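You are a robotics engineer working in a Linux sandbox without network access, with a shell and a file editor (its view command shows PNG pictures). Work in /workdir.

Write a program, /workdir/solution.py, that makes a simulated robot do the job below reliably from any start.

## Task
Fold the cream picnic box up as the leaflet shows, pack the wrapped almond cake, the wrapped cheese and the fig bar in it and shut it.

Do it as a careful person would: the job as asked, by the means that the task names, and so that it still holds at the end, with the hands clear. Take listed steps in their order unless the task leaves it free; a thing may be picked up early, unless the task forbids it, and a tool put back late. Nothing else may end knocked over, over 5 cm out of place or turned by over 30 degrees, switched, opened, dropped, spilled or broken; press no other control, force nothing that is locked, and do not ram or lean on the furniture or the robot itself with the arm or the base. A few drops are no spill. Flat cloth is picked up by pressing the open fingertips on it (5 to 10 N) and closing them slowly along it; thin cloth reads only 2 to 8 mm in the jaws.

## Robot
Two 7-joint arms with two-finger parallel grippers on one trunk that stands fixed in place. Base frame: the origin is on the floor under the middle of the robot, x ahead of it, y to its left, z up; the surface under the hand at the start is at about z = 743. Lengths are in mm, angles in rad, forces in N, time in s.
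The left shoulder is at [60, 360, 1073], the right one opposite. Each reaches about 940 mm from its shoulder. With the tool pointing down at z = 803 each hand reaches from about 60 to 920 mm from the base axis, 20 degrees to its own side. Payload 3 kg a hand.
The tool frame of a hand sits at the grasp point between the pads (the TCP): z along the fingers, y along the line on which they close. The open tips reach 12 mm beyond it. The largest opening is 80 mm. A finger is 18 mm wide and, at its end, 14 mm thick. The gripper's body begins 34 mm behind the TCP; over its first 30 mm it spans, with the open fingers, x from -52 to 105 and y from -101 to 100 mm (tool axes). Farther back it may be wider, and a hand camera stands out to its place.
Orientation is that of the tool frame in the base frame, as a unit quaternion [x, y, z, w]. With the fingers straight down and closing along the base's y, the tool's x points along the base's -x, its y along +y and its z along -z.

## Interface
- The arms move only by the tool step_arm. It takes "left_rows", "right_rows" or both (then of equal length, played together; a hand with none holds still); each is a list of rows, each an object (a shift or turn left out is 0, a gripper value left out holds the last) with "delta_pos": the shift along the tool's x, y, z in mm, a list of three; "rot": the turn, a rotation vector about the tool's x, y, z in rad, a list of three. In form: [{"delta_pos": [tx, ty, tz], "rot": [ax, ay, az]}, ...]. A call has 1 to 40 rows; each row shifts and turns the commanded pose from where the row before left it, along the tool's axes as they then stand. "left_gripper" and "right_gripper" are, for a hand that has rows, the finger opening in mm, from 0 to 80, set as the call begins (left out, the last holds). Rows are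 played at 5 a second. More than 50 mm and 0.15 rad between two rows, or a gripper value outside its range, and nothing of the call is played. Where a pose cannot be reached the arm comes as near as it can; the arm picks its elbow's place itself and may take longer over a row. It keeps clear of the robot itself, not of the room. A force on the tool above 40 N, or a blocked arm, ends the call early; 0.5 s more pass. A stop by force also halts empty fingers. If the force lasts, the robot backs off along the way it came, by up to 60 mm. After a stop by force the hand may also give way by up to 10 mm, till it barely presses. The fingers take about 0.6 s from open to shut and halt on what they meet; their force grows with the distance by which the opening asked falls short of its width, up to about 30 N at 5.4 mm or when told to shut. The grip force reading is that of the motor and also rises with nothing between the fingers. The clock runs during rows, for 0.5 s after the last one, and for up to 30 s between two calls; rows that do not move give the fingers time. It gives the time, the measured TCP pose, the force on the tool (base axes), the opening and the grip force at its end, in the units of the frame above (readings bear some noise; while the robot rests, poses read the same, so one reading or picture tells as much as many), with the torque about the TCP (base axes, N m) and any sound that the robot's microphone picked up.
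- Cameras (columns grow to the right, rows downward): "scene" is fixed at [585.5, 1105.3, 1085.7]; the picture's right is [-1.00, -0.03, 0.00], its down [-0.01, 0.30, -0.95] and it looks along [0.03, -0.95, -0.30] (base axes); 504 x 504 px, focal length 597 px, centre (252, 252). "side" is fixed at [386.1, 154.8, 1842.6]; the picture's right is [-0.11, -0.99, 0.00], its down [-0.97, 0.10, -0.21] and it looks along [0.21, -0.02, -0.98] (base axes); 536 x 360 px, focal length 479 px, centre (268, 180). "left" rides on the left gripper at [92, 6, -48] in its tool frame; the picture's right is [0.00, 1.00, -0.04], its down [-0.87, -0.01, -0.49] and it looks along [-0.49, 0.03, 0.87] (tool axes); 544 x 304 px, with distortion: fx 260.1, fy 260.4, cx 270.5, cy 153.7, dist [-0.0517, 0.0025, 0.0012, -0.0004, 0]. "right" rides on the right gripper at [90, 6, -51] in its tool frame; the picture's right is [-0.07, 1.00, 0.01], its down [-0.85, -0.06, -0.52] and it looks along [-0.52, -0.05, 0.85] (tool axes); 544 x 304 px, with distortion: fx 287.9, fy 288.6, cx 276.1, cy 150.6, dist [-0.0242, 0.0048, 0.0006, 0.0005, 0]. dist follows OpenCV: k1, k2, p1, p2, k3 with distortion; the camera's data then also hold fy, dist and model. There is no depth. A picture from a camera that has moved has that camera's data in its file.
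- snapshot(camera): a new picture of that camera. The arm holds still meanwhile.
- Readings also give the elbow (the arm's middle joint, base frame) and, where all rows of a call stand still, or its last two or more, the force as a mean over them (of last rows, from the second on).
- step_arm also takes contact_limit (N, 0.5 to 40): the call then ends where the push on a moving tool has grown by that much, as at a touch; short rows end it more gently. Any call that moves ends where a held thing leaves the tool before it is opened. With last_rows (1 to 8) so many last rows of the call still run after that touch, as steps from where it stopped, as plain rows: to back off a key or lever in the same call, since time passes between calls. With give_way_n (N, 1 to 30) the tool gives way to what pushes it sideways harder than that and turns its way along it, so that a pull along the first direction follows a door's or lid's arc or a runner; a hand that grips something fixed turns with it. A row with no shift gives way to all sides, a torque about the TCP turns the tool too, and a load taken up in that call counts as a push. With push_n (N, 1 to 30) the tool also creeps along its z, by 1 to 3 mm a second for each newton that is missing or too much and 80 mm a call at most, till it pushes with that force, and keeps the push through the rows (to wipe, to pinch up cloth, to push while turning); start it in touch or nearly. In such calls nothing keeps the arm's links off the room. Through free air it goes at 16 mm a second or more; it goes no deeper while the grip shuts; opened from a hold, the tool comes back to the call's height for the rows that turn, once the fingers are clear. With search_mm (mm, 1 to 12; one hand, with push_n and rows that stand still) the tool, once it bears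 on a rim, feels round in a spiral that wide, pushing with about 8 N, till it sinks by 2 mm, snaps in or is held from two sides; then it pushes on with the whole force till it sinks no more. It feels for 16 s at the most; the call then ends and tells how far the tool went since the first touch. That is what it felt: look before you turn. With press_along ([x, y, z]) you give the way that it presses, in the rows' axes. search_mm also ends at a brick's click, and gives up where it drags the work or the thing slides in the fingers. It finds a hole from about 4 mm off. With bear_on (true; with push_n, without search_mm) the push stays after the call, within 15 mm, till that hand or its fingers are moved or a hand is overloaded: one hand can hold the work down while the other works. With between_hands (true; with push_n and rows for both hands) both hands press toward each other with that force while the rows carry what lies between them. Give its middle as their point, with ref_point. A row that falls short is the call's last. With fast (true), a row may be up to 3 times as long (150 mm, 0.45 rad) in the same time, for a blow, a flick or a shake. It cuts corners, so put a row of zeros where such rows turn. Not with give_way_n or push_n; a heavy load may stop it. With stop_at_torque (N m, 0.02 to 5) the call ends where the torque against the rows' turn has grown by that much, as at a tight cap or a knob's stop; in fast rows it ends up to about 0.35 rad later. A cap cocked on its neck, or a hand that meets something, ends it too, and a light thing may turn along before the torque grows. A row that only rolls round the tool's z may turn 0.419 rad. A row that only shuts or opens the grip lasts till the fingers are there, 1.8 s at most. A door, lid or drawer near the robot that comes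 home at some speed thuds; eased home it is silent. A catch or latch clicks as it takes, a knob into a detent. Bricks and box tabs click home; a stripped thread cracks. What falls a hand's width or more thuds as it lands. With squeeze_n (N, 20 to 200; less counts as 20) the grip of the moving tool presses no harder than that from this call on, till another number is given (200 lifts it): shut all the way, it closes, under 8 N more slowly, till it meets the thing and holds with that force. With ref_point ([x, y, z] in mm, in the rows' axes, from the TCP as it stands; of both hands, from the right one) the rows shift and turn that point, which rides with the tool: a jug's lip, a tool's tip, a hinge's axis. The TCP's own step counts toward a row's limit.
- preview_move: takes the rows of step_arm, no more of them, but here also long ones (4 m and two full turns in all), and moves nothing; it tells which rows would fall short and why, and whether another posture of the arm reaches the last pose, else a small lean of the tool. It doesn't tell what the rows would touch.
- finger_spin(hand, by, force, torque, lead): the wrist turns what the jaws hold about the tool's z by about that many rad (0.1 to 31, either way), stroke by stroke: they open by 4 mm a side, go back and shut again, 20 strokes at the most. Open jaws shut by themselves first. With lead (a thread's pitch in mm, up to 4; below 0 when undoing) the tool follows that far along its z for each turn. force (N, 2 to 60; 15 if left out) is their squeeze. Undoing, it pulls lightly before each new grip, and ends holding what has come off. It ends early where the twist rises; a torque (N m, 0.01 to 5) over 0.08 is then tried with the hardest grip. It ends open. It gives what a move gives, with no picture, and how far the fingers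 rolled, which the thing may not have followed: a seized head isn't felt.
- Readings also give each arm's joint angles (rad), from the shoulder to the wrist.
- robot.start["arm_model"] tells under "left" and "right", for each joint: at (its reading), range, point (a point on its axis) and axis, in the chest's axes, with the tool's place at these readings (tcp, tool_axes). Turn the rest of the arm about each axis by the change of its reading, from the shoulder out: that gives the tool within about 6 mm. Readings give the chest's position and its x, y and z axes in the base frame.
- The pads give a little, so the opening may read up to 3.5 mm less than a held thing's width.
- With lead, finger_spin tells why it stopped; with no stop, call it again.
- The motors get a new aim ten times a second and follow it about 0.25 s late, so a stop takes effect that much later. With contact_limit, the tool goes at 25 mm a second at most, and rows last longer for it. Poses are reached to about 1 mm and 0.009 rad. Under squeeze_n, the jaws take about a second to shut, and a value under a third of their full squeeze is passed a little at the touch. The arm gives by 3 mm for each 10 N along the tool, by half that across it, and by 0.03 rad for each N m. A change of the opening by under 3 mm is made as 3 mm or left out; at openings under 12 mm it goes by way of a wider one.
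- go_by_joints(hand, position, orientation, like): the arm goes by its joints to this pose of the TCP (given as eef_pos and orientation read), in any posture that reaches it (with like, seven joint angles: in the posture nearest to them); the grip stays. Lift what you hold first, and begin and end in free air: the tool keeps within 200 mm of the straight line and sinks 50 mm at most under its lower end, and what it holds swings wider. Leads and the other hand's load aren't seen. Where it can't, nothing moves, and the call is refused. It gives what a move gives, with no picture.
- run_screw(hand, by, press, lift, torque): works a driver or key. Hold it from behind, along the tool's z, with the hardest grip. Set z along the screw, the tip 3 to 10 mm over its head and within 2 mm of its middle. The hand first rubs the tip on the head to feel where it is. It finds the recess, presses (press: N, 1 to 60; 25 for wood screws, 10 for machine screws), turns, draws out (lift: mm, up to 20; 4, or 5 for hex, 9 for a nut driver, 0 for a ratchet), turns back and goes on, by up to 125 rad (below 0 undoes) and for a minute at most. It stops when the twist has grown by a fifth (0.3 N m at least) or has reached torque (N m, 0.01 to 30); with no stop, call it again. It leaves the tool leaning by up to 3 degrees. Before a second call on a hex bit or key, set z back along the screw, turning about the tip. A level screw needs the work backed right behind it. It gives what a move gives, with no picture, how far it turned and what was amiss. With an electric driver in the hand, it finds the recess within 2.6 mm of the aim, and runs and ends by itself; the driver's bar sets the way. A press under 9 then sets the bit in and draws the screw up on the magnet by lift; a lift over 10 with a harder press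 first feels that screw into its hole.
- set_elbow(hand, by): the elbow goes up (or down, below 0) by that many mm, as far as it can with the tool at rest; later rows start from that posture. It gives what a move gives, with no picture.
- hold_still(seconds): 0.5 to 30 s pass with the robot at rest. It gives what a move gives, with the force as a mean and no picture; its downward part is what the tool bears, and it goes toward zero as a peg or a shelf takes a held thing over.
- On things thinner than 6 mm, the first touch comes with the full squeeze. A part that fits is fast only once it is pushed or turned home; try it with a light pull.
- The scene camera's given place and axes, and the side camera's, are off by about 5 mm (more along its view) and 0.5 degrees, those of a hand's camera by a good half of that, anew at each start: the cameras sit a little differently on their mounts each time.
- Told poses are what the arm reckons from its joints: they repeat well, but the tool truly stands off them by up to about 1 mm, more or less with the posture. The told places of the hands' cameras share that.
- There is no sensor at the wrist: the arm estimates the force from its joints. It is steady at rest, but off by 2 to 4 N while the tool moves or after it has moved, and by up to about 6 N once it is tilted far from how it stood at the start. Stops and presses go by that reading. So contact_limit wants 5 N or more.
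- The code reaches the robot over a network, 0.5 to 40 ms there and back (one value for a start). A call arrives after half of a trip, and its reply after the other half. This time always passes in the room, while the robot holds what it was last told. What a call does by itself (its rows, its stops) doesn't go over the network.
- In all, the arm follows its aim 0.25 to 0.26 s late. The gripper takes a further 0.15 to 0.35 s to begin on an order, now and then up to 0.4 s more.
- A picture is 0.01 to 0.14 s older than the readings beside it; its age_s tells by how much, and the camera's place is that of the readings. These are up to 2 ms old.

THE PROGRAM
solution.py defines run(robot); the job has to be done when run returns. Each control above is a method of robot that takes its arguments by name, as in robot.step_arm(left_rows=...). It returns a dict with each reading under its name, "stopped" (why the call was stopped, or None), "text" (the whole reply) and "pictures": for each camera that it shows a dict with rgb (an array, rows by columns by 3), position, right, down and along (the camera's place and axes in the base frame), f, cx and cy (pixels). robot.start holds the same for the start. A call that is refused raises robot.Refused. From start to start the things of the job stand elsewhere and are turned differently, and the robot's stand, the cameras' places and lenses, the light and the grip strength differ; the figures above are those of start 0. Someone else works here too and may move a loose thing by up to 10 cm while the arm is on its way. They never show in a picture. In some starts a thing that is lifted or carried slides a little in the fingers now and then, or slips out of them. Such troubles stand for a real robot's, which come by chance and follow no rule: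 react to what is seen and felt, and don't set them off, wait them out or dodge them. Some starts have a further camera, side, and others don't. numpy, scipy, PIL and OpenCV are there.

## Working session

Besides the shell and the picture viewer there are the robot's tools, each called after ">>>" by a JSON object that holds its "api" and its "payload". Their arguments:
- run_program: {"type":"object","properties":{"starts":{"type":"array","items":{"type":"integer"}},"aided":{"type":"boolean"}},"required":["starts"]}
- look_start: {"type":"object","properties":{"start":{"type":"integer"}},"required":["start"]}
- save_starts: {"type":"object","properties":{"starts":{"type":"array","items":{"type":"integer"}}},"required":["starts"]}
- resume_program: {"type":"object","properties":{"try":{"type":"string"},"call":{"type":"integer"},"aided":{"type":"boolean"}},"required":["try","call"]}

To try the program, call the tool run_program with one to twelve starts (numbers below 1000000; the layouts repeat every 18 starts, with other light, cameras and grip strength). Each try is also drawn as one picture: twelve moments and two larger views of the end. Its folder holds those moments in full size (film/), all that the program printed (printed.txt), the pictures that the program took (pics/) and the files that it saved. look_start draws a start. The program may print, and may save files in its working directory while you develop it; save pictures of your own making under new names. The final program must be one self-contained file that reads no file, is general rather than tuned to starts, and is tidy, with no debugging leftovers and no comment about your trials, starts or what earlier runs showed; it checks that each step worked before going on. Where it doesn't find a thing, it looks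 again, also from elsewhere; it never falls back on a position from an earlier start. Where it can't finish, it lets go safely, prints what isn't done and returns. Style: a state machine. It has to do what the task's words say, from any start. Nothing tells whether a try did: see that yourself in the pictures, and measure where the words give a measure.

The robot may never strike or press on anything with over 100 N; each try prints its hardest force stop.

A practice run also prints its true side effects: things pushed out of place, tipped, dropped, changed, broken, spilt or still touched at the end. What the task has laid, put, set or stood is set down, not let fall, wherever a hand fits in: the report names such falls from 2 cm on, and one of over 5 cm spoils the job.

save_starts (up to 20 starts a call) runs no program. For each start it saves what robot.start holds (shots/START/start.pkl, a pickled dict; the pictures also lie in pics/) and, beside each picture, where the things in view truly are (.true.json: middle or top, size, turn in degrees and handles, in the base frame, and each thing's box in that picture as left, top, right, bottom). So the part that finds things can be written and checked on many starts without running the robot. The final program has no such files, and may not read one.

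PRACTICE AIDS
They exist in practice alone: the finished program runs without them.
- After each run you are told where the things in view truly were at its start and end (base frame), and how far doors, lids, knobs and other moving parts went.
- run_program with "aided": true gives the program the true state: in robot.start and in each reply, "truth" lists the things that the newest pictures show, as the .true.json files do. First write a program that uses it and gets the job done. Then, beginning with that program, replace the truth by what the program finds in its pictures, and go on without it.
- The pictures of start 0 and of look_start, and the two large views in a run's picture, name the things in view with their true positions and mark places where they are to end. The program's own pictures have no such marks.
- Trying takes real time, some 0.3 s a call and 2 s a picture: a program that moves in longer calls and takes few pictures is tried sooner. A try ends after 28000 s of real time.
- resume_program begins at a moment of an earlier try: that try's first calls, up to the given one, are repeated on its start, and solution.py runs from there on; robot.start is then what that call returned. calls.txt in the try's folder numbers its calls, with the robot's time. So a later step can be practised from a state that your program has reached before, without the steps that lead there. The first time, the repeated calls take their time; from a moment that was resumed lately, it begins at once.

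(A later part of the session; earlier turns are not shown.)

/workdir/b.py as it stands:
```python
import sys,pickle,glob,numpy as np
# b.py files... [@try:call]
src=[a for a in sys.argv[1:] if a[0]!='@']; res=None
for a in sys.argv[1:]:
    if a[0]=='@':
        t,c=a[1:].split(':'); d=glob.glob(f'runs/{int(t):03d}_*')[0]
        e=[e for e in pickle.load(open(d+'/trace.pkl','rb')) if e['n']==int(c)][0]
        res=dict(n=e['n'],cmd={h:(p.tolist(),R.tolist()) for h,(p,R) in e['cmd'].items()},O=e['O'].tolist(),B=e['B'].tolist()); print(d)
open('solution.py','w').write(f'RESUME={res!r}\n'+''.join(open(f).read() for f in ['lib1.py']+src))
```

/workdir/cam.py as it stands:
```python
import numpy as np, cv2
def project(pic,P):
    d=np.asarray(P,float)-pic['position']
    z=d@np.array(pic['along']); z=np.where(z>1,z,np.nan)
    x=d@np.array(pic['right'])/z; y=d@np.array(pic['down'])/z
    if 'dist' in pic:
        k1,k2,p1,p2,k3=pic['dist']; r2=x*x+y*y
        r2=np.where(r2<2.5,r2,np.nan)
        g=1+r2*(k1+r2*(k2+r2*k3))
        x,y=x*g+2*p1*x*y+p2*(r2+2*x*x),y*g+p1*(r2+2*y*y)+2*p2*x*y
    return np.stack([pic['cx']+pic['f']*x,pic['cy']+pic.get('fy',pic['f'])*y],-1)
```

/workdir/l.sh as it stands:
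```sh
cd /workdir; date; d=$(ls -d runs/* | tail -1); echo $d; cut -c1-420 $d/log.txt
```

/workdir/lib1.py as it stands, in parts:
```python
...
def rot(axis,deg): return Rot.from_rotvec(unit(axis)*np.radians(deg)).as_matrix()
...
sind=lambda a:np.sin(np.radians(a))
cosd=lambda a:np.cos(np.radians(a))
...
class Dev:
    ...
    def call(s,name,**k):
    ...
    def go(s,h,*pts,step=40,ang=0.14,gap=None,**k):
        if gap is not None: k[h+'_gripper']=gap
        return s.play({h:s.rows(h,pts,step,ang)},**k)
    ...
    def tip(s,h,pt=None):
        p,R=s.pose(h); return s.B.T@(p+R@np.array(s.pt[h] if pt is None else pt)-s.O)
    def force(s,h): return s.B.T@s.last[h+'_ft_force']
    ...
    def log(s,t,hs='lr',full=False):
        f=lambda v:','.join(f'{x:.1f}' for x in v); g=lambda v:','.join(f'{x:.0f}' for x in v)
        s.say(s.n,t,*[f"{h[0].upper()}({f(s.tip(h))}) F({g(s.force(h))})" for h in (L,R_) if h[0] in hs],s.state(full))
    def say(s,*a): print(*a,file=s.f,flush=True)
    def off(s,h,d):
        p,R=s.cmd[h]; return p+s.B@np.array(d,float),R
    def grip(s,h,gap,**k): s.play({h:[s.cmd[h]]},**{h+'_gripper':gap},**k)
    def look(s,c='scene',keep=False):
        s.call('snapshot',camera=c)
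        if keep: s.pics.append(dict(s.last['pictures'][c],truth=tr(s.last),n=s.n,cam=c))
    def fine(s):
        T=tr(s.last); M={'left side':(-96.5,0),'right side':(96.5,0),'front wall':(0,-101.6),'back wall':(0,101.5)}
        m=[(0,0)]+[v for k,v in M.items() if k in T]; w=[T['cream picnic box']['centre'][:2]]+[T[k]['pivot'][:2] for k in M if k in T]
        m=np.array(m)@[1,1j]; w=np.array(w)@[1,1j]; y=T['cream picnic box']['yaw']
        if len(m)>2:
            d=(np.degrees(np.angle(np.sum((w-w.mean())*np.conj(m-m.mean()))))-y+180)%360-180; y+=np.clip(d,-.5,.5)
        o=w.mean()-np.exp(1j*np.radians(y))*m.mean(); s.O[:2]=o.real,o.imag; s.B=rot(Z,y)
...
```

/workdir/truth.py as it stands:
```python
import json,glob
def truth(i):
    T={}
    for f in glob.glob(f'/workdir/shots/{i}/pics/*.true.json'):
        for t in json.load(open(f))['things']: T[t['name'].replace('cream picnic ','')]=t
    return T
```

```bash
cd /workdir && sh l.sh
```

```text
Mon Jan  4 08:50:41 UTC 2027
runs/020_start12
table 2 9>-0,-1,9 9>-2,-7,9 10>5,-3,6 6>1,7,9 box=[651,251,745]/10/0
  STOP stopped in row 5 (left hand): the force on the tool passed its limit at 54 N (the readings
table 3 10>STOP 9>-8,-8,11 12>8,-3,8 9>1,11,12 
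  STOP stopped in row 5 (left hand): the force on the tool passed its limit at 43 N (the readings
  STOP stopped in row 5 (left hand): the force on the tool passed its limit at 40 N (the readings
tablecorner 2 10>STOP 8>-5,-4,6 6>4,-1,6 6>STOP 
  STOP stopped in row 5 (left hand): the force on the tool passed its limit at 64 N (the readings
tablecorner 3 10>STOP 11>-6,-7,11 11>6,-5,12 10>4,10,13 
cardedge 2 3>-2,-1,4 5>0,-3,4 3>1,-0,2 4>-1,2,5 box=[651,252,745]/9/0
cardedge 3 8>-4,-2,9 10>-1,-3,7 8>1,-2,7 8>0,4,9 
cardmid 2 4>-0,-3,4 5>-1,-1,4 4>1,1,3 5>0,1,4 box=[653,253,745]/9/0
cardmid 3 5>-2,1,3 4>2,-3,5 4>1,-2,3 4>-2,2,5 box=[652,253,745]/9/0
cardedgecorner 2 6>-2,-1,4 4>-2,-4,6 5>1,-2,7 6>-1,1,5 
cardedgecorner 3 6>-3,-1,7 6>-2,-2,6 7>-1,1,5 6>-1,2,6 
rtable 2 6>-7,-2,5 4>-1,-7,6 6>6,-3,5 6>1,5,4 
rtable 3 7>-9,0,7 7>-5,-10,9 8>8,-4,7 7>2,6,4 
```

```bash
cd /workdir
cat ortho_all.py; grep -l -i leaflet shots/*/pics/*.true.json | wc -l; python3 -c "
from truth import truth
s=set()
for i in range(18): s|=set(truth(i))
print(s)"
```

```text
import pickle,cv2,numpy as np,sys
from cam import *
from truth import *
ims=[]
for i in range(18):
    s=pickle.load(open(f'shots/{i}/start.pkl','rb')); z=truth(i)['box']['foot_top_z'][0]
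    xs=np.arange(1100,50,-3.); ys=np.arange(850,-550,-3.); YY,XX=np.meshgrid(ys,xs); P=np.stack([XX,YY,0*XX+z],-1)
    out=None
    for c in ('scene','side'):
        p=s['pictures'][c]; uv=np.nan_to_num(project(p,P),nan=-99).astype(np.float32)
        im=cv2.remap(p['rgb'],uv[...,0],uv[...,1],cv2.INTER_LINEAR)[:,:,::-1].copy()
        out=im if out is None else np.where(im.sum(-1,keepdims=True)>0,im,out)
    for x in range(200,1100,100):
        for y in range(-400,900,100): cv2.circle(out,(int((850-y)/3),int((1100-x)/3)),3 if (x,y)==(500,200) else 1,(0,0,255),-1)
    cv2.putText(out,str(i),(5,25),0,0.8,(0,255,255),2); ims.append(out)
ims+=[0*ims[0]]*2
cv2.imwrite('v/a.png',np.vstack([np.hstack(ims[4*r:4*r+4]) for r in range(5)]))
16
{'box lid flap', 'box right front ear', 'box right lid wing', 'box left lid wing', 'box right side', 'box inside', 'box back wall', 'box left side', 'box', 'picnic serving board', 'wrapped almond cake', 'box left back ear', 'box left front ear', 'box wall top', 'wrapped cheese', 'fig bar', 'picnic box leaflet', 'box front wall', 'box inner wall', 'box lid', 'box right back ear'}
```

```bash
cd /workdir && python3 ortho_all.py && python3 -c "
from truth import truth
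import numpy as np
for i in range(18):
    T=truth(i); b=T['box']; l=T.get('picnic box leaflet')
    if l:
        d=(np.array(l['centre'][:2])-b['centre'][:2])@[1,1j]*np.exp(-1j*np.radians(b['yaw']))
        print(i,l['centre'],l['size'],l['yaw'],l['tilt'],np.round(d),l['yaw']-b['yaw'])
"
```

```text
10 [942.0, 191.0, 871.0] [420.0, 193.0, 265.0] -98.0 0 (314-110j) -119.0
```

View /workdir/v/a.png

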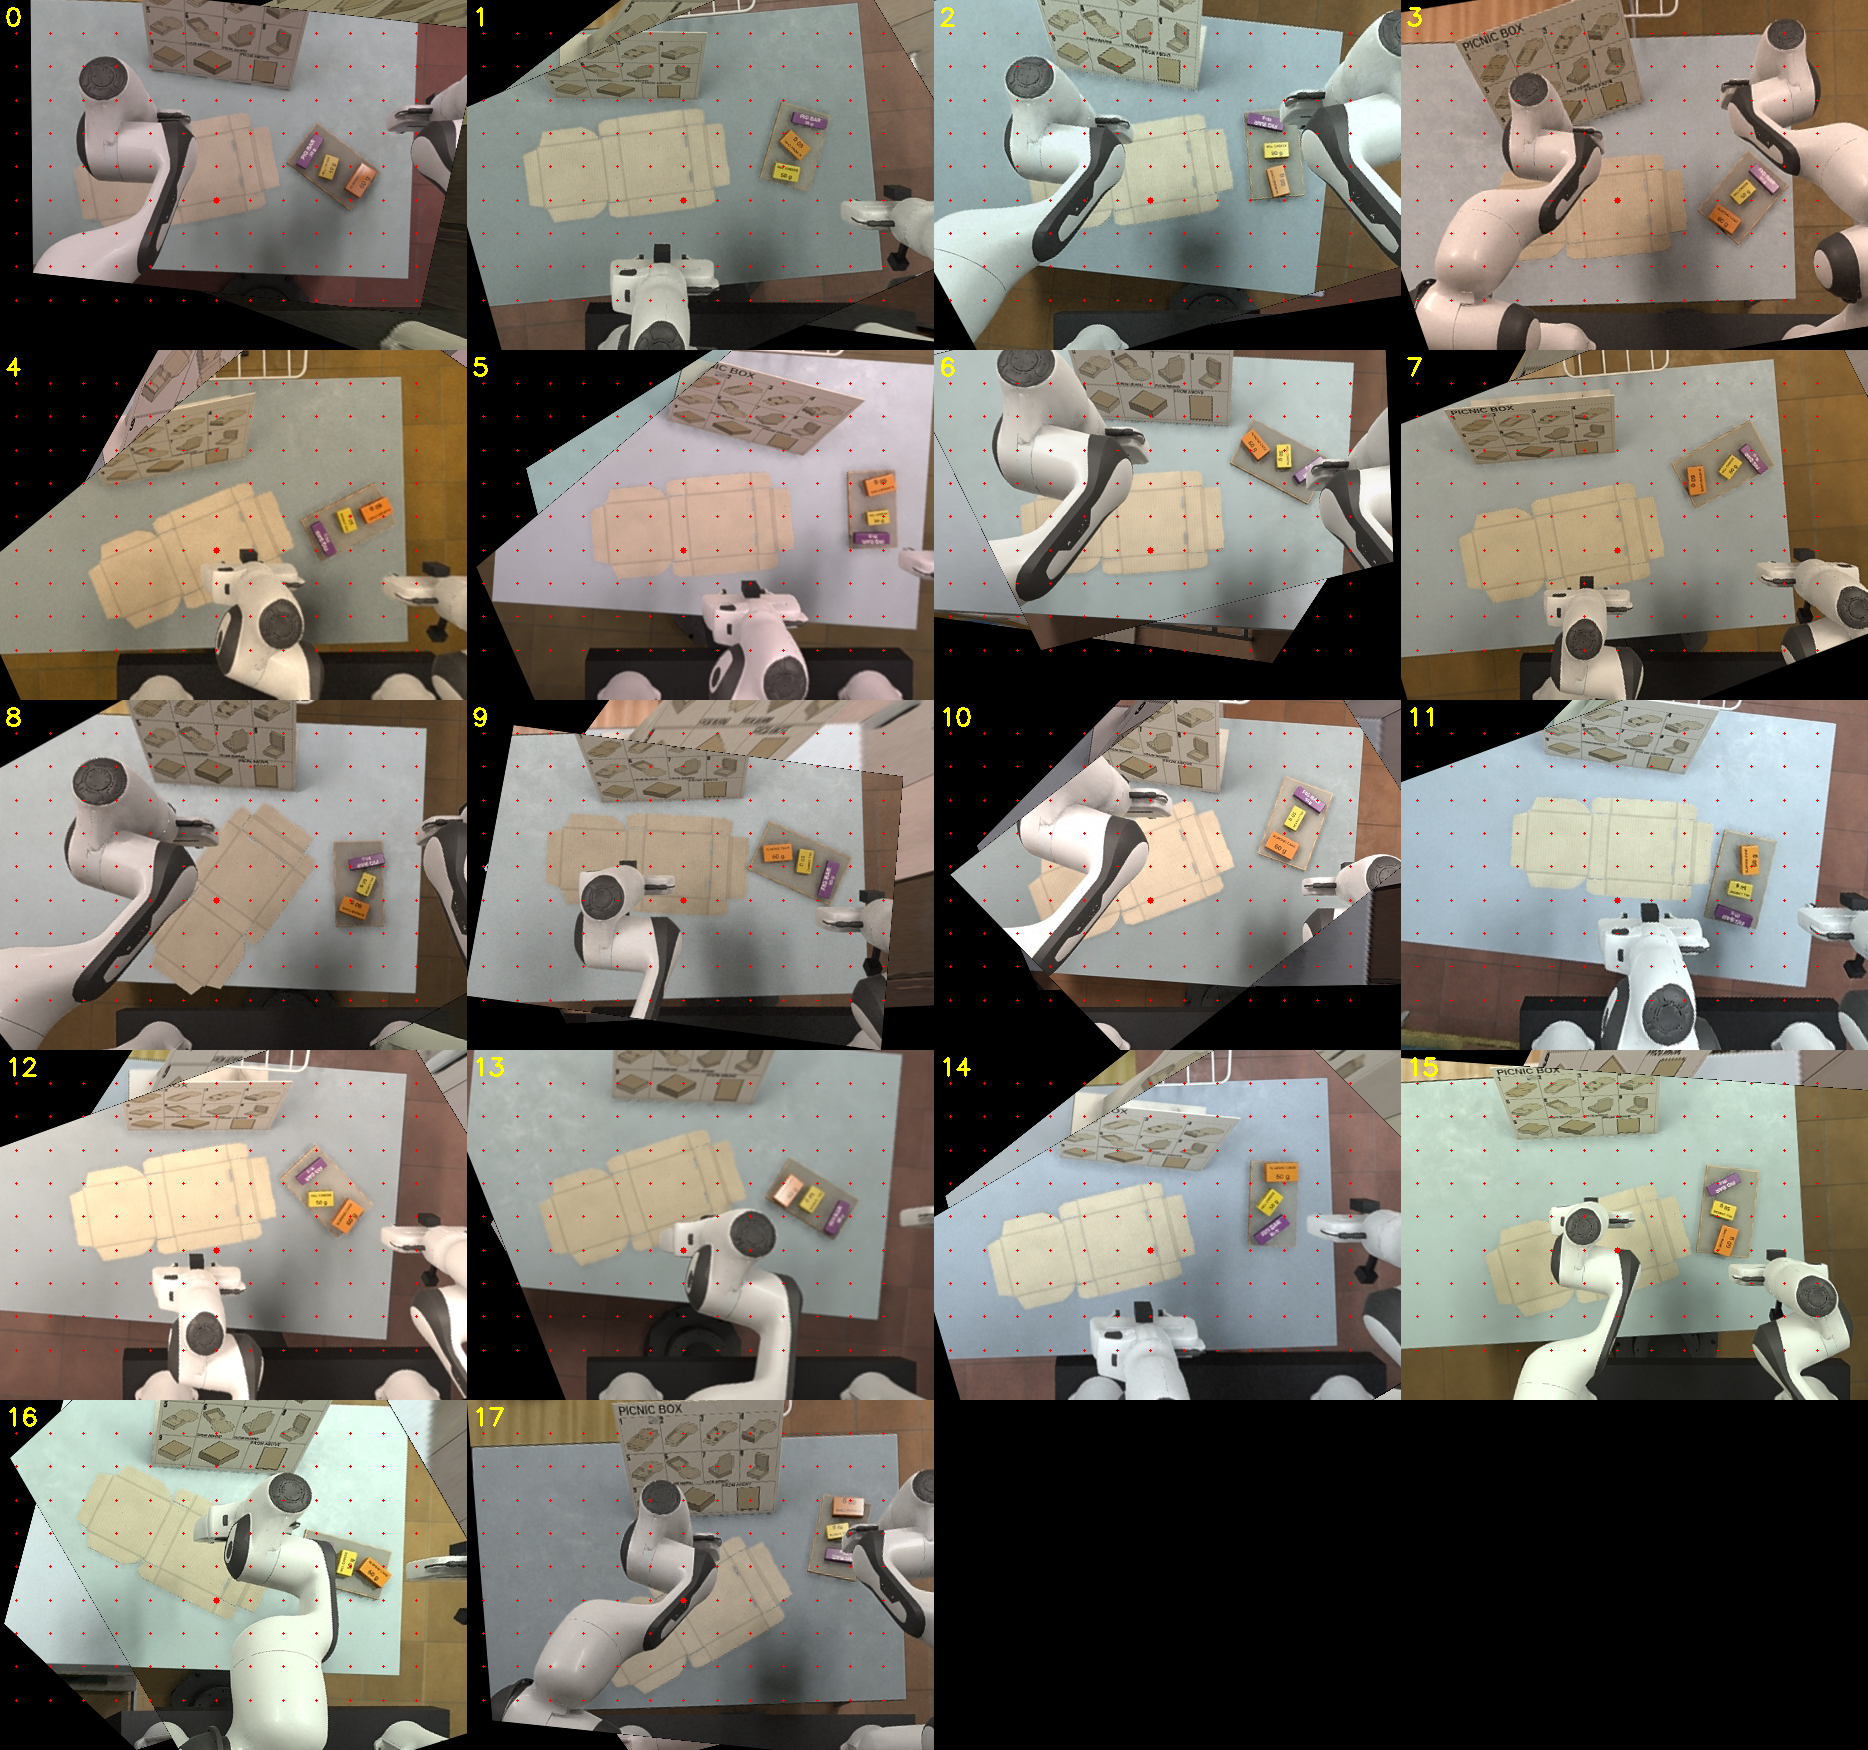

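```bash
cd /workdir && cat > s1.py <<'EOF'
def hold(A,h,x,y,R,n=15,bias=(0,0),z=12):
    P=A.P; A.pt[h]=TIP; A.go(h,P(x,y,z,R)); f0=A.force(h)*0.5
    A.go(h,P(x,y,z-10,R),step=3)
    for i in range(5):
        f=A.force(h)-f0
        e=np.r_[bias,n]-f
        if abs(e[2])<2 and np.linalg.norm(e[:2])<2.5: break
        d=np.clip(e/np.array([3,3,3.]),-4,4)
        if f[2]<5: d[:2]=0
        A.go(h,A.off(h,-d),step=2)
    A.log(f'hold{i}',h[0])
def sides(A):
    P=A.P; RH=rot(Y,-15); T=lambda t:rot(Y,t)@rot(Z,90); pt=(0,-40,12); A.pt[L]=pt; y=20
    A.go(L,P(152,y,150,T(2.8),pt),P(152,y,60,T(2.8),pt),gap=80)
    A.go(R_,P(-108,-20,120,RH),P(-108,-20,30,RH),gap=80)
    hold(A,R_,-108,-20,RH,bias=(-3,0))
    A.go(L,P(152,y,25,T(2.8),pt),P(152,y,12,T(2.8),pt),P(152,y,5,T(2.8),pt))
    A.go(L,P(152,y,-1.5,T(2.8),pt),step=2); A.log('table','l')
    z0=A.tip(L)[2]
    A.go(L,P(152,y,z0,T(2.8),pt),P(144,y,z0,T(2.8),pt),step=1.5); A.log('edge')
    d=A.tip(L)[0]-144; c=A.tip(L)[0]-244.5
    def arc(a,r,t=2.8,pt=pt,n=0): return P(c+r*cosd(a)-n*sind(a),y,z0+r*sind(a)+n*cosd(a),T(t),pt)
    a0=0
    for b in (3,8,15,25,40):
        A.go(L,*[arc(a,240.5,2.8+a*.0) for a in np.linspace(a0,b,7)[1:]]); A.log(f'arc{b}'); a0=b
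    for b in (32,26,22,18,14):
        A.go(L,*[arc(a,240.5) for a in np.linspace(a0,b,4)[1:]]); A.log(f'dn{b}','l'); a0=b
    A.go(L,arc(14,252),step=3); A.log('rel')
def main(A,P):
    sides(A)
EOF
python3 b.py s1.py
```

```text
(no output)
```

>>> {"api": "run_program", "payload": {"starts": [12], "aided": true}}

```text
start 12: the program ran to its end; ended at 33 s after 21 calls; force stops 0; side effects: wj box left side is still touched; picture: runs/021_start12/film.png
truly, at the start (base frame, mm): cream picnic box middle [651.0, 251.0, 745.0], turned 10.0 degrees; wrapped almond cake middle [603.0, -173.0, 765.0], turned -34.0 degrees; cream picnic box inside top [651.0, 253.0, 747.0], turned 10.0 degrees; wrapped cheese middle [654.0, -97.0, 763.0], turned -88.0 degrees; fig bar middle [735.0, -69.0, 764.0], turned 129.0 degrees; cream picnic box left side middle [531.0, 231.0, 745.0], turned to 0.0 degrees (shut 90.0, open 0.0); picnic serving board middle [671.0, -119.0, 749.0], turned 133.0 degrees; cream picnic box left back ear middle [510.0, 356.0, 745.0], turned to 0.0 degrees (shut 90.0, open 0.0); cream picnic box back wall middle [630.0, 377.0, 745.0], turned to -0.0 degrees (shut 90.0, open 0.0); cream picnic box left front ear middle [552.0, 105.0, 745.0], turned to -0.0 degrees (shut 90.0, open 0.0); cream picnic box front wall middle [672.0, 126.0, 745.0], turned to -0.0 degrees (shut 90.0, open 0.0); cream picnic box left lid wing middle [498.0, 482.0, 745.0], turned to 0.0 degrees (shut 90.0, open 0.0); cream picnic box right side middle [772.0, 272.0, 745.0], turned to 0.0 degrees (shut 90.0, open 0.0); cream picnic box lid middle [610.0, 497.0, 745.0], turned to 0.0 degrees (shut 90.0, open 0.0); cream picnic box right back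 ear middle [750.0, 397.0, 745.0], turned to 0.0 degrees (shut 90.0, open 0.0); cream picnic box wall top middle [677.0, 97.0, 745.0], turned to -0.0 degrees (shut 90.0, open 0.0)
truly, at the end (base frame, mm): cream picnic box middle [651.0, 253.0, 751.0], turned 10.0 degrees; wrapped almond cake middle [603.0, -173.0, 765.0], turned -34.0 degrees; cream picnic box inside top [650.0, 254.0, 753.0], turned 10.0 degrees; wrapped cheese middle [654.0, -97.0, 763.0], turned -88.0 degrees; fig bar middle [735.0, -69.0, 764.0], turned 129.0 degrees; cream picnic box left side middle [531.0, 232.0, 745.0], turned to 3.7 degrees (shut 90.0, open 0.0); cream picnic box right side middle [771.0, 274.0, 760.0], turned to 1.3 degrees (shut 90.0, open 0.0); cream picnic box left front ear middle [553.0, 106.0, 745.0], turned to 0.1 degrees (shut 90.0, open 0.0); cream picnic box right back ear middle [749.0, 398.0, 760.0], turned to 0.0 degrees (shut 90.0, open 0.0); cream picnic box left back ear middle [509.0, 357.0, 745.0], turned to 0.0 degrees (shut 90.0, open 0.0); cream picnic box front wall middle [673.0, 127.0, 752.0], turned to 1.0 degrees (shut 90.0, open 0.0); cream picnic box right front ear middle [793.0, 148.0, 760.0], turned to 0.0 degrees (shut 90.0, open 0.0); cream picnic box back wall middle [629.0, 378.0, 752.0], turned to 0.4 degrees (shut 90.0, open 0.0); cream picnic box wall top middle [678.0, 99.0, 752.0], turned to -0.0 degrees (shut 90.0, open 0.0); picnic box leaflet middle [951.0, 262.0, 876.0], turned -90.0 degrees; cream picnic box inner wall middle [682.0, 71.0, 753.0], turned to -0.0 degrees (shut 90.0, open 0.0)
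truly, parts that move: cream picnic box left side turns from 90 (shut) to 0 (open) degrees: 0 at the start, 0 to 38 on the way, 3.7 at the end; cream picnic box left back ear turns from 90 (shut) to 0 (open) degrees: 0 at the start, 0 to 0 on the way, 0 at the end; cream picnic box back wall turns from 90 (shut) to 0 (open) degrees: -0 at the start, -0 to 12.2 on the way, 0.4 at the end; cream picnic box left front ear turns from 90 (shut) to 0 (open) degrees: -0 at the start, -0 to 0.1 on the way, 0.1 at the end; cream picnic box front wall turns from 90 (shut) to 0 (open) degrees: -0 at the start, -0 to 2.3 on the way, 1 at the end; cream picnic box left lid wing turns from 90 (shut) to 0 (open) degrees: 0 at the start, 0 to 0 on the way, 0 at the end; cream picnic box right side turns from 90 (shut) to 0 (open) degrees: 0 at the start, 0 to 7.3 on the way, 1.3 at the end; cream picnic box lid turns from 90 (shut) to 0 (open) degrees: 0 at the start, 0 to 0 on the way, 0 at the end
```

```bash
cd /workdir && sh l.sh
```

```text
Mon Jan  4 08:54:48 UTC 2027
runs/021_start12
7 hold3 R(-106.8,-19.3,5.7) F(-3,-2,14) box=[652,252,745]/10/0
9 table L(152.1,19.7,0.3) F(-2,-0,4) 
10 edge L(147.2,20.7,1.1) F(8,-0,0) R(-107.1,-19.2,5.7) F(-5,-2,14) box=[651,253,745]/10/0
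11 arc3 L(146.1,21.0,13.6) F(8,2,0) R(-108.0,-19.1,5.8) F(-4,-1,14) L=3 B=1 box=[650,253,750]/10/3
12 arc8 L(144.2,21.0,34.2) F(7,1,-0) R(-108.0,-19.1,5.9) F(-4,-1,14) L=8 R=2 F=1 B=2 box=[650,252,758]/10/8
13 arc15 L(138.0,20.6,64.6) F(7,1,2) R(-108.1,-19.2,5.9) F(-4,-1,14) L=14 R=4 B=4 box=[648,252,769]/10/14
14 arc25 L(123.7,20.5,103.7) F(7,3,2) R(-108.2,-19.2,6.0) F(-4,-1,14) L=23 R=6 B=7 box=[642,251,784]/10/24
15 arc40 L(89.9,19.9,158.1) F(6,-1,3) R(-107.9,-19.2,6.1) F(-3,-1,14) L=38 R=7 B=12 box=[630,249,806]/10/39
16 dn32 L(109.8,20.2,130.4) F(6,-1,4) L=30 R=6 B=8 box=[637,250,795]/10/31
17 dn26 L(121.8,20.4,108.4) F(6,1,2) L=25 R=5 B=6 box=[642,251,786]/10/25
18 dn22 L(128.5,20.9,93.1) F(7,1,4) L=21 R=4 F=2 B=5 box=[644,251,780]/10/21
19 dn18 L(134.6,21.0,77.4) F(8,3,4) L=18 B=4 box=[647,252,774]/10/18
20 dn14 L(139.2,21.0,61.2) F(8,2,4) L=14 R=3 B=3 box=[648,252,768]/10/14
21 rel L(147.6,19.8,60.4) F(-1,-1,1) R(-107.6,-19.3,5.8) F(-3,-1,14) L=4 R=1 F=1 B=0 box=[651,253,751]/10/4
```

```bash
cd /workdir && cat > t11.py <<'EOF'
def main(A,P):
    T=lambda t:rot(Y,t)@rot(Z,90); pt=(0,-40,12); A.pt[L]=pt; y=20; c=-97.3
    A.look('left')
    A.go(L,P(152,y,40,T(20),pt),P(150,y,6,T(20),pt),step=10); A.log('down')
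    def arc(a,r,t,e): return P(c+r*cosd(a),y,r*sind(a),T(t),(0,-40,12-e))
    A.go(L,arc(3.7,243,20,10),step=3); A.log('touch')
    for a,t,e in ((10,30,12),(20,42,16),(30,45,24)):
        A.go(L,arc(a,244,t,e),step=8,ang=0.05); A.log(f'up{a}')
    G=lambda a,t,r=222:P(c+r*cosd(a),y,r*sind(a),T(t))
    A.pt[L]=TIP
    for g in (60,40,20,8):
        A.go(L,P(c+244*cosd(30),y,244*sind(30),T(45),(0,-g/2,12-24)),gap=g,step=5)
    A.log('closing'); A.grip(L,0); A.log('grip'); A.say(A.last['left_finger_gap'],A.last['left_gripper_force'])
    A.go(R_,A.off(R_,(0,0,8)),A.off(R_,(-10,0,30)),step=4); A.go(R_,P(-150,-200,150)); A.log('away')
    def W(th,a,r=27):
        return P(c+193*cosd(th)+r*cosd(th+a),y,1.5+193*sind(th)+r*sind(th+a),T(90-th-a))
    for th,a in ((25,30),(15,50),(3,68),(0.5,70)):
        A.go(L,W(th,a),step=10,ang=.06); A.log(f'fold{a}','l'); A.say(A.last['left_finger_gap'])
    for a in (90,100,112):
        A.go(L,*[W(0.5,b) for b in (a-8,a)],ang=.06); A.log(f'fold{a}','l'); A.say(A.last['left_finger_gap'])
        A.go(L,*[W(0.5,b) for b in (a-10,a-20)],ang=.06); A.log('back','l'); A.grip(L,50); A.log('open','l')
        A.call('hold_still',seconds=4); A.log('wait','l')
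        if a<112: A.grip(L,0)
EOF
python3 b.py t11.py @21:21
```

```text
runs/021_start12
```

>>> {"api": "resume_program", "payload": {"try": "021_start12", "call": 21, "aided": true}}

```text
start 12: the program ran to its end; ended at 42 s after 8 calls; force stops 0; side effects: wj box right side is still touched; wj box left side is still touched; picture: runs/022_start12/film.png
truly, at the start (base frame, mm): cream picnic box middle [651.0, 251.0, 745.0], turned 10.0 degrees; wrapped almond cake middle [603.0, -173.0, 765.0], turned -34.0 degrees; cream picnic box inside top [651.0, 253.0, 747.0], turned 10.0 degrees; wrapped cheese middle [654.0, -97.0, 763.0], turned -88.0 degrees; fig bar middle [735.0, -69.0, 764.0], turned 129.0 degrees; cream picnic box left side middle [531.0, 231.0, 745.0], turned to 0.0 degrees (shut 90.0, open 0.0); picnic serving board middle [671.0, -119.0, 749.0], turned 133.0 degrees; cream picnic box left back ear middle [510.0, 356.0, 745.0], turned to 0.0 degrees (shut 90.0, open 0.0); cream picnic box back wall middle [630.0, 377.0, 745.0], turned to -0.0 degrees (shut 90.0, open 0.0); cream picnic box left front ear middle [552.0, 105.0, 745.0], turned to -0.0 degrees (shut 90.0, open 0.0); cream picnic box front wall middle [672.0, 126.0, 745.0], turned to -0.0 degrees (shut 90.0, open 0.0); cream picnic box left lid wing middle [498.0, 482.0, 745.0], turned to 0.0 degrees (shut 90.0, open 0.0); cream picnic box right side middle [772.0, 272.0, 745.0], turned to 0.0 degrees (shut 90.0, open 0.0); cream picnic box lid middle [610.0, 497.0, 745.0], turned to 0.0 degrees (shut 90.0, open 0.0); cream picnic box right back ear middle [750.0, 397.0, 745.0], turned to 0.0 degrees (shut 90.0, open 0.0); cream picnic box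 wall top middle [677.0, 97.0, 745.0], turned to -0.0 degrees (shut 90.0, open 0.0)
truly, at the end (base frame, mm): cream picnic box middle [647.0, 252.0, 774.0], turned 10.0 degrees; wrapped almond cake middle [603.0, -173.0, 765.0], turned -34.0 degrees; cream picnic box inside top [646.0, 254.0, 776.0], turned 10.0 degrees; wrapped cheese middle [654.0, -97.0, 763.0], turned -88.0 degrees; fig bar middle [735.0, -69.0, 764.0], turned 129.0 degrees; cream picnic box right side middle [761.0, 272.0, 811.0], turned to 1.4 degrees (shut 90.0, open 0.0); cream picnic box left side middle [531.0, 232.0, 745.0], turned to 17.3 degrees (shut 90.0, open 0.0); cream picnic box right back ear middle [739.0, 397.0, 811.0], turned to 0.0 degrees (shut 90.0, open 0.0); cream picnic box left front ear middle [553.0, 106.0, 745.0], turned to 0.1 degrees (shut 90.0, open 0.0); cream picnic box right front ear middle [783.0, 146.0, 811.0], turned to 0.0 degrees (shut 90.0, open 0.0); cream picnic box left back ear middle [509.0, 357.0, 745.0], turned to 0.0 degrees (shut 90.0, open 0.0); cream picnic box front wall middle [668.0, 127.0, 775.0], turned to 1.9 degrees (shut 90.0, open 0.0); cream picnic box back wall middle [624.0, 377.0, 776.0], turned to 4.8 degrees (shut 90.0, open 0.0); cream picnic box wall top middle [673.0, 98.0, 776.0], turned to -0.0 degrees (shut 90.0, open 0.0); cream picnic box inner wall middle [677.0, 70.0, 777.0], turned to -0.0 degrees (shut 90.0, open 0.0); picnic box leaflet middle [951.0, 262.0, 876.0], turned -90.0 degrees
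truly, parts that move: cream picnic box left side turns from 90 (shut) to 0 (open) degrees: 0 at the start, 0 to 38 on the way, 17.3 at the end; cream picnic box left back ear turns from 90 (shut) to 0 (open) degrees: 0 at the start, 0 to 0 on the way, 0 at the end; cream picnic box back wall turns from 90 (shut) to 0 (open) degrees: -0 at the start, -0 to 12.2 on the way, 4.8 at the end; cream picnic box left front ear turns from 90 (shut) to 0 (open) degrees: -0 at the start, -0 to 0.1 on the way, 0.1 at the end; cream picnic box front wall turns from 90 (shut) to 0 (open) degrees: -0 at the start, -0 to 2.3 on the way, 1.9 at the end; cream picnic box left lid wing turns from 90 (shut) to 0 (open) degrees: 0 at the start, 0 to 0 on the way, 0 at the end; cream picnic box right side turns from 90 (shut) to 0 (open) degrees: 0 at the start, 0 to 7.3 on the way, 1.4 at the end; cream picnic box lid turns from 90 (shut) to 0 (open) degrees: 0 at the start, 0 to 0 on the way, 0 at the end
```

```bash
cd /workdir && sh l.sh
```

```text
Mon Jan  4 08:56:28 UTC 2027
runs/022_start12
23 down L(150.1,19.1,6.1) F(-1,-2,-1) R(-107.6,-19.2,5.8) F(-3,-1,14) L=4 R=1 F=1 box=[651,253,751]/10/4
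24 touch L(142.8,19.7,6.8) F(3,-2,1) R(-107.6,-19.2,5.8) F(-3,-1,14) box=[651,253,752]/10/4
25 up10 L(137.5,20.2,29.3) F(2,-1,-2) R(-107.7,-19.1,5.8) F(-4,-2,15) L=10 F=2 B=2 box=[650,253,761]/10/10
  TEXT 26 left hand out of reach, approached as far as the arm can: row 1 (row 1: the arm is stretched; short by 6.0 mm and 0.035 rad)
26 up20 L(136.1,20.3,30.3) F(3,-1,-1) R(-107.7,-19.1,5.8) F(-3,-1,14) B=3 box=[649,252,762]/10/10
  TEXT 27 left hand out of reach, approached as far as the arm can: row 2 (row 2: the arm is stretched; short by 7.0 mm and 0.017 rad)
27 up30 L(130.0,20.3,36.9) F(-0,-1,-2) R(-107.7,-19.1,5.8) F(-3,-1,14) L=12 box=[649,252,766]/10/12
  TEXT 28 left hand out of reach, approached as far as the arm can: row 2 (row 2: the arm is stretched; short by 5.0 mm and 0.017 rad)
  TEXT 29 left hand out of reach, approached as far as the arm can: row 1 (row 1: the arm is stretched; short by 4.0 mm and 0.017 rad)
29 quit L(91.8,21.1,63.5) F(2,-1,-2) R(-107.7,-19.1,5.9) F(-3,-1,14) L=17 B=5 box=[647,252,774]/10/17
```

```bash
cd /workdir && cat > s1.py <<'EOF'
def hold(A,h,x,y,R,n=15,bias=(0,0),z=12):
    P=A.P; A.pt[h]=TIP; A.go(h,P(x,y,z,R)); f0=A.force(h)*0.5
    A.go(h,P(x,y,z-10,R),step=3)
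    for i in range(5):
        f=A.force(h)-f0
        e=np.r_[bias,n]-f
        if abs(e[2])<2 and np.linalg.norm(e[:2])<2.5: break
        d=np.clip(e/np.array([3,3,3.]),-4,4)
        if f[2]<5: d[:2]=0
        A.go(h,A.off(h,-d),step=2)
    A.log(f'hold{i}',h[0])
def pull(A):
    P=A.P; A.pt[L]=TIP; d=0
    while np.linalg.norm(P(148-d,20,0)[0][:2]-(60,360))>610: d+=5
    if d<15: return
    A.go(L,P(162,80,150),P(162,80,25),P(162,80,12),P(162,80,5),gap=80)
    A.go(L,P(162,80,-1.5),step=2); A.log('table','l'); z=A.tip(L)[2]+0.7
    A.go(L,P(162,80,z),P(152,80,z),step=3); A.go(L,P(156-d,80,z),step=8); A.log('pulled','l')
    A.go(L,P(162-d,80,15),P(162-d,80,60),step=15); A.fine()
T=lambda t:rot(Y,t)@rot(Z,90)
def sides(A):
    P=A.P; RH=rot(Y,-15); pt=(0,-40,12); A.pt[L]=pt; y=20
    A.go(L,P(152,y,80,T(2.8),pt),P(152,y,60,T(2.8),pt),gap=80)
    A.go(R_,P(-108,-20,120,RH),P(-108,-20,30,RH),gap=80)
    hold(A,R_,-108,-20,RH,bias=(-3,0))
    A.go(L,P(152,y,25,T(2.8),pt),P(152,y,12,T(2.8),pt),P(152,y,5,T(2.8),pt))
    A.go(L,P(152,y,-1.5,T(2.8),pt),step=2); A.log('table','l')
    z0=A.tip(L)[2]
    A.go(L,P(152,y,z0,T(2.8),pt),P(144,y,z0,T(2.8),pt),step=1.5); A.log('edge')
    c=A.tip(L)[0]-244.5
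    def arc(a,r): return P(c+r*cosd(a),y,z0+r*sind(a),T(2.8),pt)
    A.go(L,*[arc(a,240.5) for a in (.4,1,2,3,4.5,6,*range(8,41,2))]); A.log('top')
    A.go(L,*[arc(a,240.5) for a in range(37,6,-3)]); A.log('down','l')
    A.go(L,arc(7,252),step=3); A.log('rel','l')
    A.go(L,P(150,y,6,T(20),pt),step=10)
    def arc(a,r,t,e): return P(c+r*cosd(a),y,r*sind(a),T(t),(0,-40,12-e))
    A.go(L,arc(3.7,243,20,10),step=3); A.log('touch','l')
    for a,t,e in ((10,30,12),(20,42,16),(30,45,24)):
        A.go(L,arc(a,244,t,e),step=8,ang=0.05); A.log(f'up{a}','l')
    A.pt[L]=TIP
    for g in (60,40,20,8):
        A.go(L,P(c+244*cosd(30),y,244*sind(30),T(45),(0,-g/2,12-24)),gap=g,step=5)
    A.log('closing'); A.grip(L,0); A.log('grip','l'); A.say(A.last['left_finger_gap'],A.last['left_gripper_force'])
    A.go(R_,A.off(R_,(0,0,8)),A.off(R_,(-10,0,30)),step=4); A.go(R_,P(-120,-200,150)); A.log('away')
    def W(th,a,r=27):
        return P(c+193*cosd(th)+r*cosd(th+a),y,1.5+193*sind(th)+r*sind(th+a),T(90-th-a))
    for th,a in ((25,30),(15,50),(3,68),(0.5,70)):
        A.go(L,W(th,a),step=10,ang=.06); A.log(f'fold{a}','l'); A.say(A.last['left_finger_gap'])
    for a in (90,100,112):
        A.go(L,*[W(0.5,b) for b in (a-8,a)],ang=.06); A.log(f'fold{a}','l'); A.say(A.last['left_finger_gap'])
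        A.go(L,*[W(0.5,b) for b in (a-10,a-20)],ang=.06); A.log('back','l'); A.grip(L,25); A.log('open','l')
        A.call('hold_still',seconds=4); A.log('wait','l')
        if a<112: A.grip(L,0)
def main(A,P):
    pull(A); sides(A)
EOF
python3 b.py s1.py
```

```text
(no output)
```

>>> {"api": "run_program", "payload": {"starts": [12], "aided": true}}

```text
start 12: the program ran to its end; ended at 31 s after 15 calls; force stops 1, the hardest at 109 N; side effects: wj box left side is still touched; picture: runs/023_start12/film.png
truly, at the start (base frame, mm): cream picnic box middle [651.0, 251.0, 745.0], turned 10.0 degrees; wrapped almond cake middle [603.0, -173.0, 765.0], turned -34.0 degrees; cream picnic box inside top [651.0, 253.0, 747.0], turned 10.0 degrees; wrapped cheese middle [654.0, -97.0, 763.0], turned -88.0 degrees; fig bar middle [735.0, -69.0, 764.0], turned 129.0 degrees; cream picnic box left side middle [531.0, 231.0, 745.0], turned to 0.0 degrees (shut 90.0, open 0.0); picnic serving board middle [671.0, -119.0, 749.0], turned 133.0 degrees; cream picnic box left back ear middle [510.0, 356.0, 745.0], turned to 0.0 degrees (shut 90.0, open 0.0); cream picnic box back wall middle [630.0, 377.0, 745.0], turned to -0.0 degrees (shut 90.0, open 0.0); cream picnic box left front ear middle [552.0, 105.0, 745.0], turned to -0.0 degrees (shut 90.0, open 0.0); cream picnic box front wall middle [672.0, 126.0, 745.0], turned to -0.0 degrees (shut 90.0, open 0.0); cream picnic box left lid wing middle [498.0, 482.0, 745.0], turned to 0.0 degrees (shut 90.0, open 0.0); cream picnic box right side middle [772.0, 272.0, 745.0], turned to 0.0 degrees (shut 90.0, open 0.0); cream picnic box lid middle [610.0, 497.0, 745.0], turned to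 0.0 degrees (shut 90.0, open 0.0); cream picnic box right back ear middle [750.0, 397.0, 745.0], turned to 0.0 degrees (shut 90.0, open 0.0); cream picnic box wall top middle [677.0, 97.0, 745.0], turned to -0.0 degrees (shut 90.0, open 0.0)
truly, at the end (base frame, mm): cream picnic box middle [518.0, 232.0, 746.0], turned 9.0 degrees; wrapped almond cake middle [603.0, -173.0, 765.0], turned -34.0 degrees; cream picnic box inside top [518.0, 234.0, 747.0], turned 9.0 degrees; wrapped cheese middle [654.0, -97.0, 763.0], turned -88.0 degrees; fig bar middle [735.0, -69.0, 764.0], turned 129.0 degrees; cream picnic box left side middle [397.0, 214.0, 747.0], turned to 3.7 degrees (shut 90.0, open 0.0); cream picnic box left front ear middle [417.0, 88.0, 747.0], turned to 1.3 degrees (shut 90.0, open 0.0); cream picnic box left back ear middle [379.0, 340.0, 747.0], turned to 1.1 degrees (shut 90.0, open 0.0); cream picnic box right side middle [639.0, 251.0, 746.0], turned to 0.6 degrees (shut 90.0, open 0.0); cream picnic box front wall middle [537.0, 107.0, 746.0], turned to 0.4 degrees (shut 90.0, open 0.0); cream picnic box wall top middle [541.0, 78.0, 746.0], turned to -0.0 degrees (shut 90.0, open 0.0); cream picnic box right back ear middle [620.0, 376.0, 746.0], turned to 0.0 degrees (shut 90.0, open 0.0); cream picnic box back wall middle [499.0, 358.0, 746.0], turned to -0.0 degrees (shut 90.0, open 0.0); cream picnic box inner wall middle [546.0, 50.0, 746.0], turned to -0.0 degrees (shut 90.0, open 0.0); cream picnic box right front ear middle [658.0, 125.0, 747.0], turned to 0.1 degrees (shut 90.0, open 0.0); cream picnic box left lid wing middle [369.0, 466.0, 746.0], turned to 1.4 degrees (shut 90.0, open 0.0)
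truly, parts that move: cream picnic box left side turns from 90 (shut) to 0 (open) degrees: 0 at the start, 0 to 3.7 on the way, 3.7 at the end; cream picnic box left back ear turns from 90 (shut) to 0 (open) degrees: 0 at the start, 0 to 1.1 on the way, 1.1 at the end; cream picnic box back wall turns from 90 (shut) to 0 (open) degrees: -0 at the start, -0 to 0.1 on the way, -0 at the end; cream picnic box left front ear turns from 90 (shut) to 0 (open) degrees: -0 at the start, -0 to 1.3 on the way, 1.3 at the end; cream picnic box front wall turns from 90 (shut) to 0 (open) degrees: -0 at the start, -0 to 0.4 on the way, 0.4 at the end; cream picnic box left lid wing turns from 90 (shut) to 0 (open) degrees: 0 at the start, 0 to 1.4 on the way, 1.4 at the end; cream picnic box right side turns from 90 (shut) to 0 (open) degrees: 0 at the start, 0 to 0.6 on the way, 0.6 at the end; cream picnic box lid turns from 90 (shut) to 0 (open) degrees: 0 at the start, 0 to 0 on the way, 0 at the end
```

```bash
cd /workdir && sh l.sh
```

```text
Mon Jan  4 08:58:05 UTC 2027
runs/023_start12
2 table L(162.3,79.8,-0.1) F(-1,-2,4) box=[651,251,745]/10/0
4 pulled L(21.3,79.5,1.6) F(0,-1,1) box=[517,231,745]/8/0
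11 hold2 R(-106.6,-18.6,5.6) F(-1,-1,13) box=[518,232,745]/8/0
13 table L(152.2,20.0,0.6) F(-2,-1,5) 
14 edge L(147.2,20.6,2.3) F(6,-0,1) R(-106.8,-18.6,5.6) F(-2,-2,13) box=[517,232,746]/8/0
  STOP stopped in row 20 (right hand): the force on the tool passed its limit at 109 N (the readi
15 quit L(108.1,20.6,125.6) F(-0,-3,2) R(-105.7,-18.2,7.1) F(-1,-1,3) L=4 R=1 LF=1 LB=1 LW=1 box=[518,232,745]/9/0
```

```bash
cd /workdir && cat > t11.py <<'EOF'
def main(A,P):
    T=lambda t:rot(Y,t)@rot(Z,90); pt=(0,-40,12); A.pt[L]=pt; y=20; z0=0.6
    c=A.tip(L)[0]-244.5
    def arc(a,r): return P(c+r*cosd(a),y,z0+r*sind(a),T(2.8),pt)
    for aa in ((.4,1,2,3,4.5,6),(8,10,12,14,16,18,20),(22,24),(26,28),(30,),(32,),(34,),(36,38,40)):
        A.go(L,*[arc(a,240.5) for a in aa]); A.log(f'{aa[-1]}'); A.say(A.last['left_elbow'],A.last['right_elbow'],A.last['right_moment'])
EOF
python3 b.py t11.py @23:14
```

```text
runs/023_start12
```

>>> {"api": "resume_program", "payload": {"try": "023_start12", "call": 14, "aided": true}}

```text
start 12: the program ran to its end; ended at 36 s after 8 calls; force stops 0; side effects: wj box left side is still touched; picture: runs/024_start12/film.png
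truly, at the start (base frame, mm): cream picnic box middle [651.0, 251.0, 745.0], turned 10.0 degrees; wrapped almond cake middle [603.0, -173.0, 765.0], turned -34.0 degrees; cream picnic box inside top [651.0, 253.0, 747.0], turned 10.0 degrees; wrapped cheese middle [654.0, -97.0, 763.0], turned -88.0 degrees; fig bar middle [735.0, -69.0, 764.0], turned 129.0 degrees; cream picnic box left side middle [531.0, 231.0, 745.0], turned to 0.0 degrees (shut 90.0, open 0.0); picnic serving board middle [671.0, -119.0, 749.0], turned 133.0 degrees; cream picnic box left back ear middle [510.0, 356.0, 745.0], turned to 0.0 degrees (shut 90.0, open 0.0); cream picnic box back wall middle [630.0, 377.0, 745.0], turned to -0.0 degrees (shut 90.0, open 0.0); cream picnic box left front ear middle [552.0, 105.0, 745.0], turned to -0.0 degrees (shut 90.0, open 0.0); cream picnic box front wall middle [672.0, 126.0, 745.0], turned to -0.0 degrees (shut 90.0, open 0.0); cream picnic box left lid wing middle [498.0, 482.0, 745.0], turned to 0.0 degrees (shut 90.0, open 0.0); cream picnic box right side middle [772.0, 272.0, 745.0], turned to 0.0 degrees (shut 90.0, open 0.0); cream picnic box lid middle [610.0, 497.0, 745.0], turned to 0.0 degrees (shut 90.0, open 0.0); cream picnic box right back ear middle [750.0, 397.0, 745.0], turned to 0.0 degrees (shut 90.0, open 0.0); cream picnic box wall top middle [677.0, 97.0, 745.0], turned to -0.0 degrees (shut 90.0, open 0.0)
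truly, at the end (base frame, mm): cream picnic box middle [518.0, 233.0, 745.0], turned 9.0 degrees; wrapped almond cake middle [603.0, -173.0, 765.0], turned -34.0 degrees; cream picnic box inside top [518.0, 234.0, 747.0], turned 9.0 degrees; wrapped cheese middle [654.0, -97.0, 763.0], turned -88.0 degrees; fig bar middle [735.0, -69.0, 764.0], turned 129.0 degrees; cream picnic box left side middle [397.0, 214.0, 745.0], turned to 0.1 degrees (shut 90.0, open 0.0); cream picnic box left front ear middle [416.0, 88.0, 745.0], turned to 0.8 degrees (shut 90.0, open 0.0); cream picnic box left back ear middle [378.0, 340.0, 745.0], turned to 0.0 degrees (shut 90.0, open 0.0); cream picnic box front wall middle [537.0, 107.0, 745.0], turned to 0.1 degrees (shut 90.0, open 0.0); cream picnic box wall top middle [541.0, 78.0, 745.0], turned to -0.0 degrees (shut 90.0, open 0.0); cream picnic box right side middle [639.0, 251.0, 746.0], turned to 0.6 degrees (shut 90.0, open 0.0); cream picnic box back wall middle [499.0, 358.0, 745.0], turned to -0.0 degrees (shut 90.0, open 0.0); cream picnic box inner wall middle [546.0, 50.0, 745.0], turned to -0.0 degrees (shut 90.0, open 0.0); cream picnic box right back ear middle [619.0, 376.0, 746.0], turned to -0.0 degrees (shut 90.0, open 0.0); cream picnic box right front ear middle [658.0, 125.0, 746.0], turned to 0.1 degrees (shut 90.0, open 0.0); cream picnic box left lid wing middle [369.0, 466.0, 746.0], turned to 1.3 degrees (shut 90.0, open 0.0)
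truly, parts that move: cream picnic box left side turns from 90 (shut) to 0 (open) degrees: 0 at the start, 0 to 18.6 on the way, 0.1 at the end; cream picnic box left back ear turns from 90 (shut) to 0 (open) degrees: 0 at the start, 0 to 0 on the way, 0 at the end; cream picnic box back wall turns from 90 (shut) to 0 (open) degrees: -0 at the start, -0 to 5.5 on the way, -0 at the end; cream picnic box left front ear turns from 90 (shut) to 0 (open) degrees: -0 at the start, -0 to 0.8 on the way, 0.8 at the end; cream picnic box front wall turns from 90 (shut) to 0 (open) degrees: -0 at the start, -0 to 0.9 on the way, 0.1 at the end; cream picnic box left lid wing turns from 90 (shut) to 0 (open) degrees: 0 at the start, 0 to 1.3 on the way, 1.3 at the end; cream picnic box right side turns from 90 (shut) to 0 (open) degrees: 0 at the start, 0 to 5.2 on the way, 0.6 at the end; cream picnic box lid turns from 90 (shut) to 0 (open) degrees: 0 at the start, 0 to 0 on the way, 0 at the end
```

```bash
cd /workdir && sh l.sh
```

```text
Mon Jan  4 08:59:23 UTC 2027
runs/024_start12
15 6 L(145.5,21.1,27.7) F(5,2,0) R(-107.3,-18.5,5.8) F(-4,-1,13) L=6 R=2 F=1 B=2 box=[516,232,755]/9/6
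[284.8, 277.9, 1295.2] [223.2, -134.0, 1243.0] [-0.12, 0.29, 0.08]
16 20 L(131.9,20.5,85.2) F(6,1,0) R(-107.4,-18.5,5.9) F(-4,-1,14) L=19 R=5 B=6 box=[512,232,777]/9/19
[248.9, 287.8, 1329.9] [223.2, -134.0, 1243.0] [-0.12, 0.27, 0.04]
17 24 L(122.9,19.7,98.3) F(-1,-3,2) R(-106.9,-18.5,5.8) F(-3,-1,12) L=0 R=1 LF=1 F=0 B=0 box=[518,233,745]/9/0
[237.1, 291.9, 1338.9] [223.2, -134.0, 1243.0] [-0.08, 0.22, 0.05]
18 28 L(115.0,20.3,113.8) F(-1,-0,1) R(-106.9,-18.5,5.8) F(-3,-1,12) 
[224.0, 297.1, 1347.9] [223.2, -134.0, 1243.0] [-0.08, 0.23, 0.04]
19 30 L(110.9,20.2,120.8) F(1,-1,-1) R(-106.9,-18.5,5.8) F(-3,-1,12) 
[218.0, 299.9, 1353.0] [223.2, -134.0, 1243.0] [-0.06, 0.22, 0.07]
20 32 L(106.5,19.9,128.9) F(-1,-1,2) R(-106.9,-18.5,5.8) F(-3,-0,11) LW=1
[210.8, 303.3, 1357.1] [223.2, -134.0, 1243.0] [-0.07, 0.21, 0.07]
21 34 L(102.6,19.7,135.6) F(-2,-1,1) R(-106.8,-18.5,5.8) F(-2,-1,12) 
[204.1, 305.8, 1360.9] [223.2, -134.0, 1243.0] [-0.06, 0.23, 0.07]
22 40 L(87.4,19.9,155.6) F(-1,-0,1) R(-106.8,-18.5,5.8) F(-2,-1,11) 
[184.0, 317.1, 1372.0] [223.2, -134.0, 1243.0] [-0.06, 0.22, 0.07]
```

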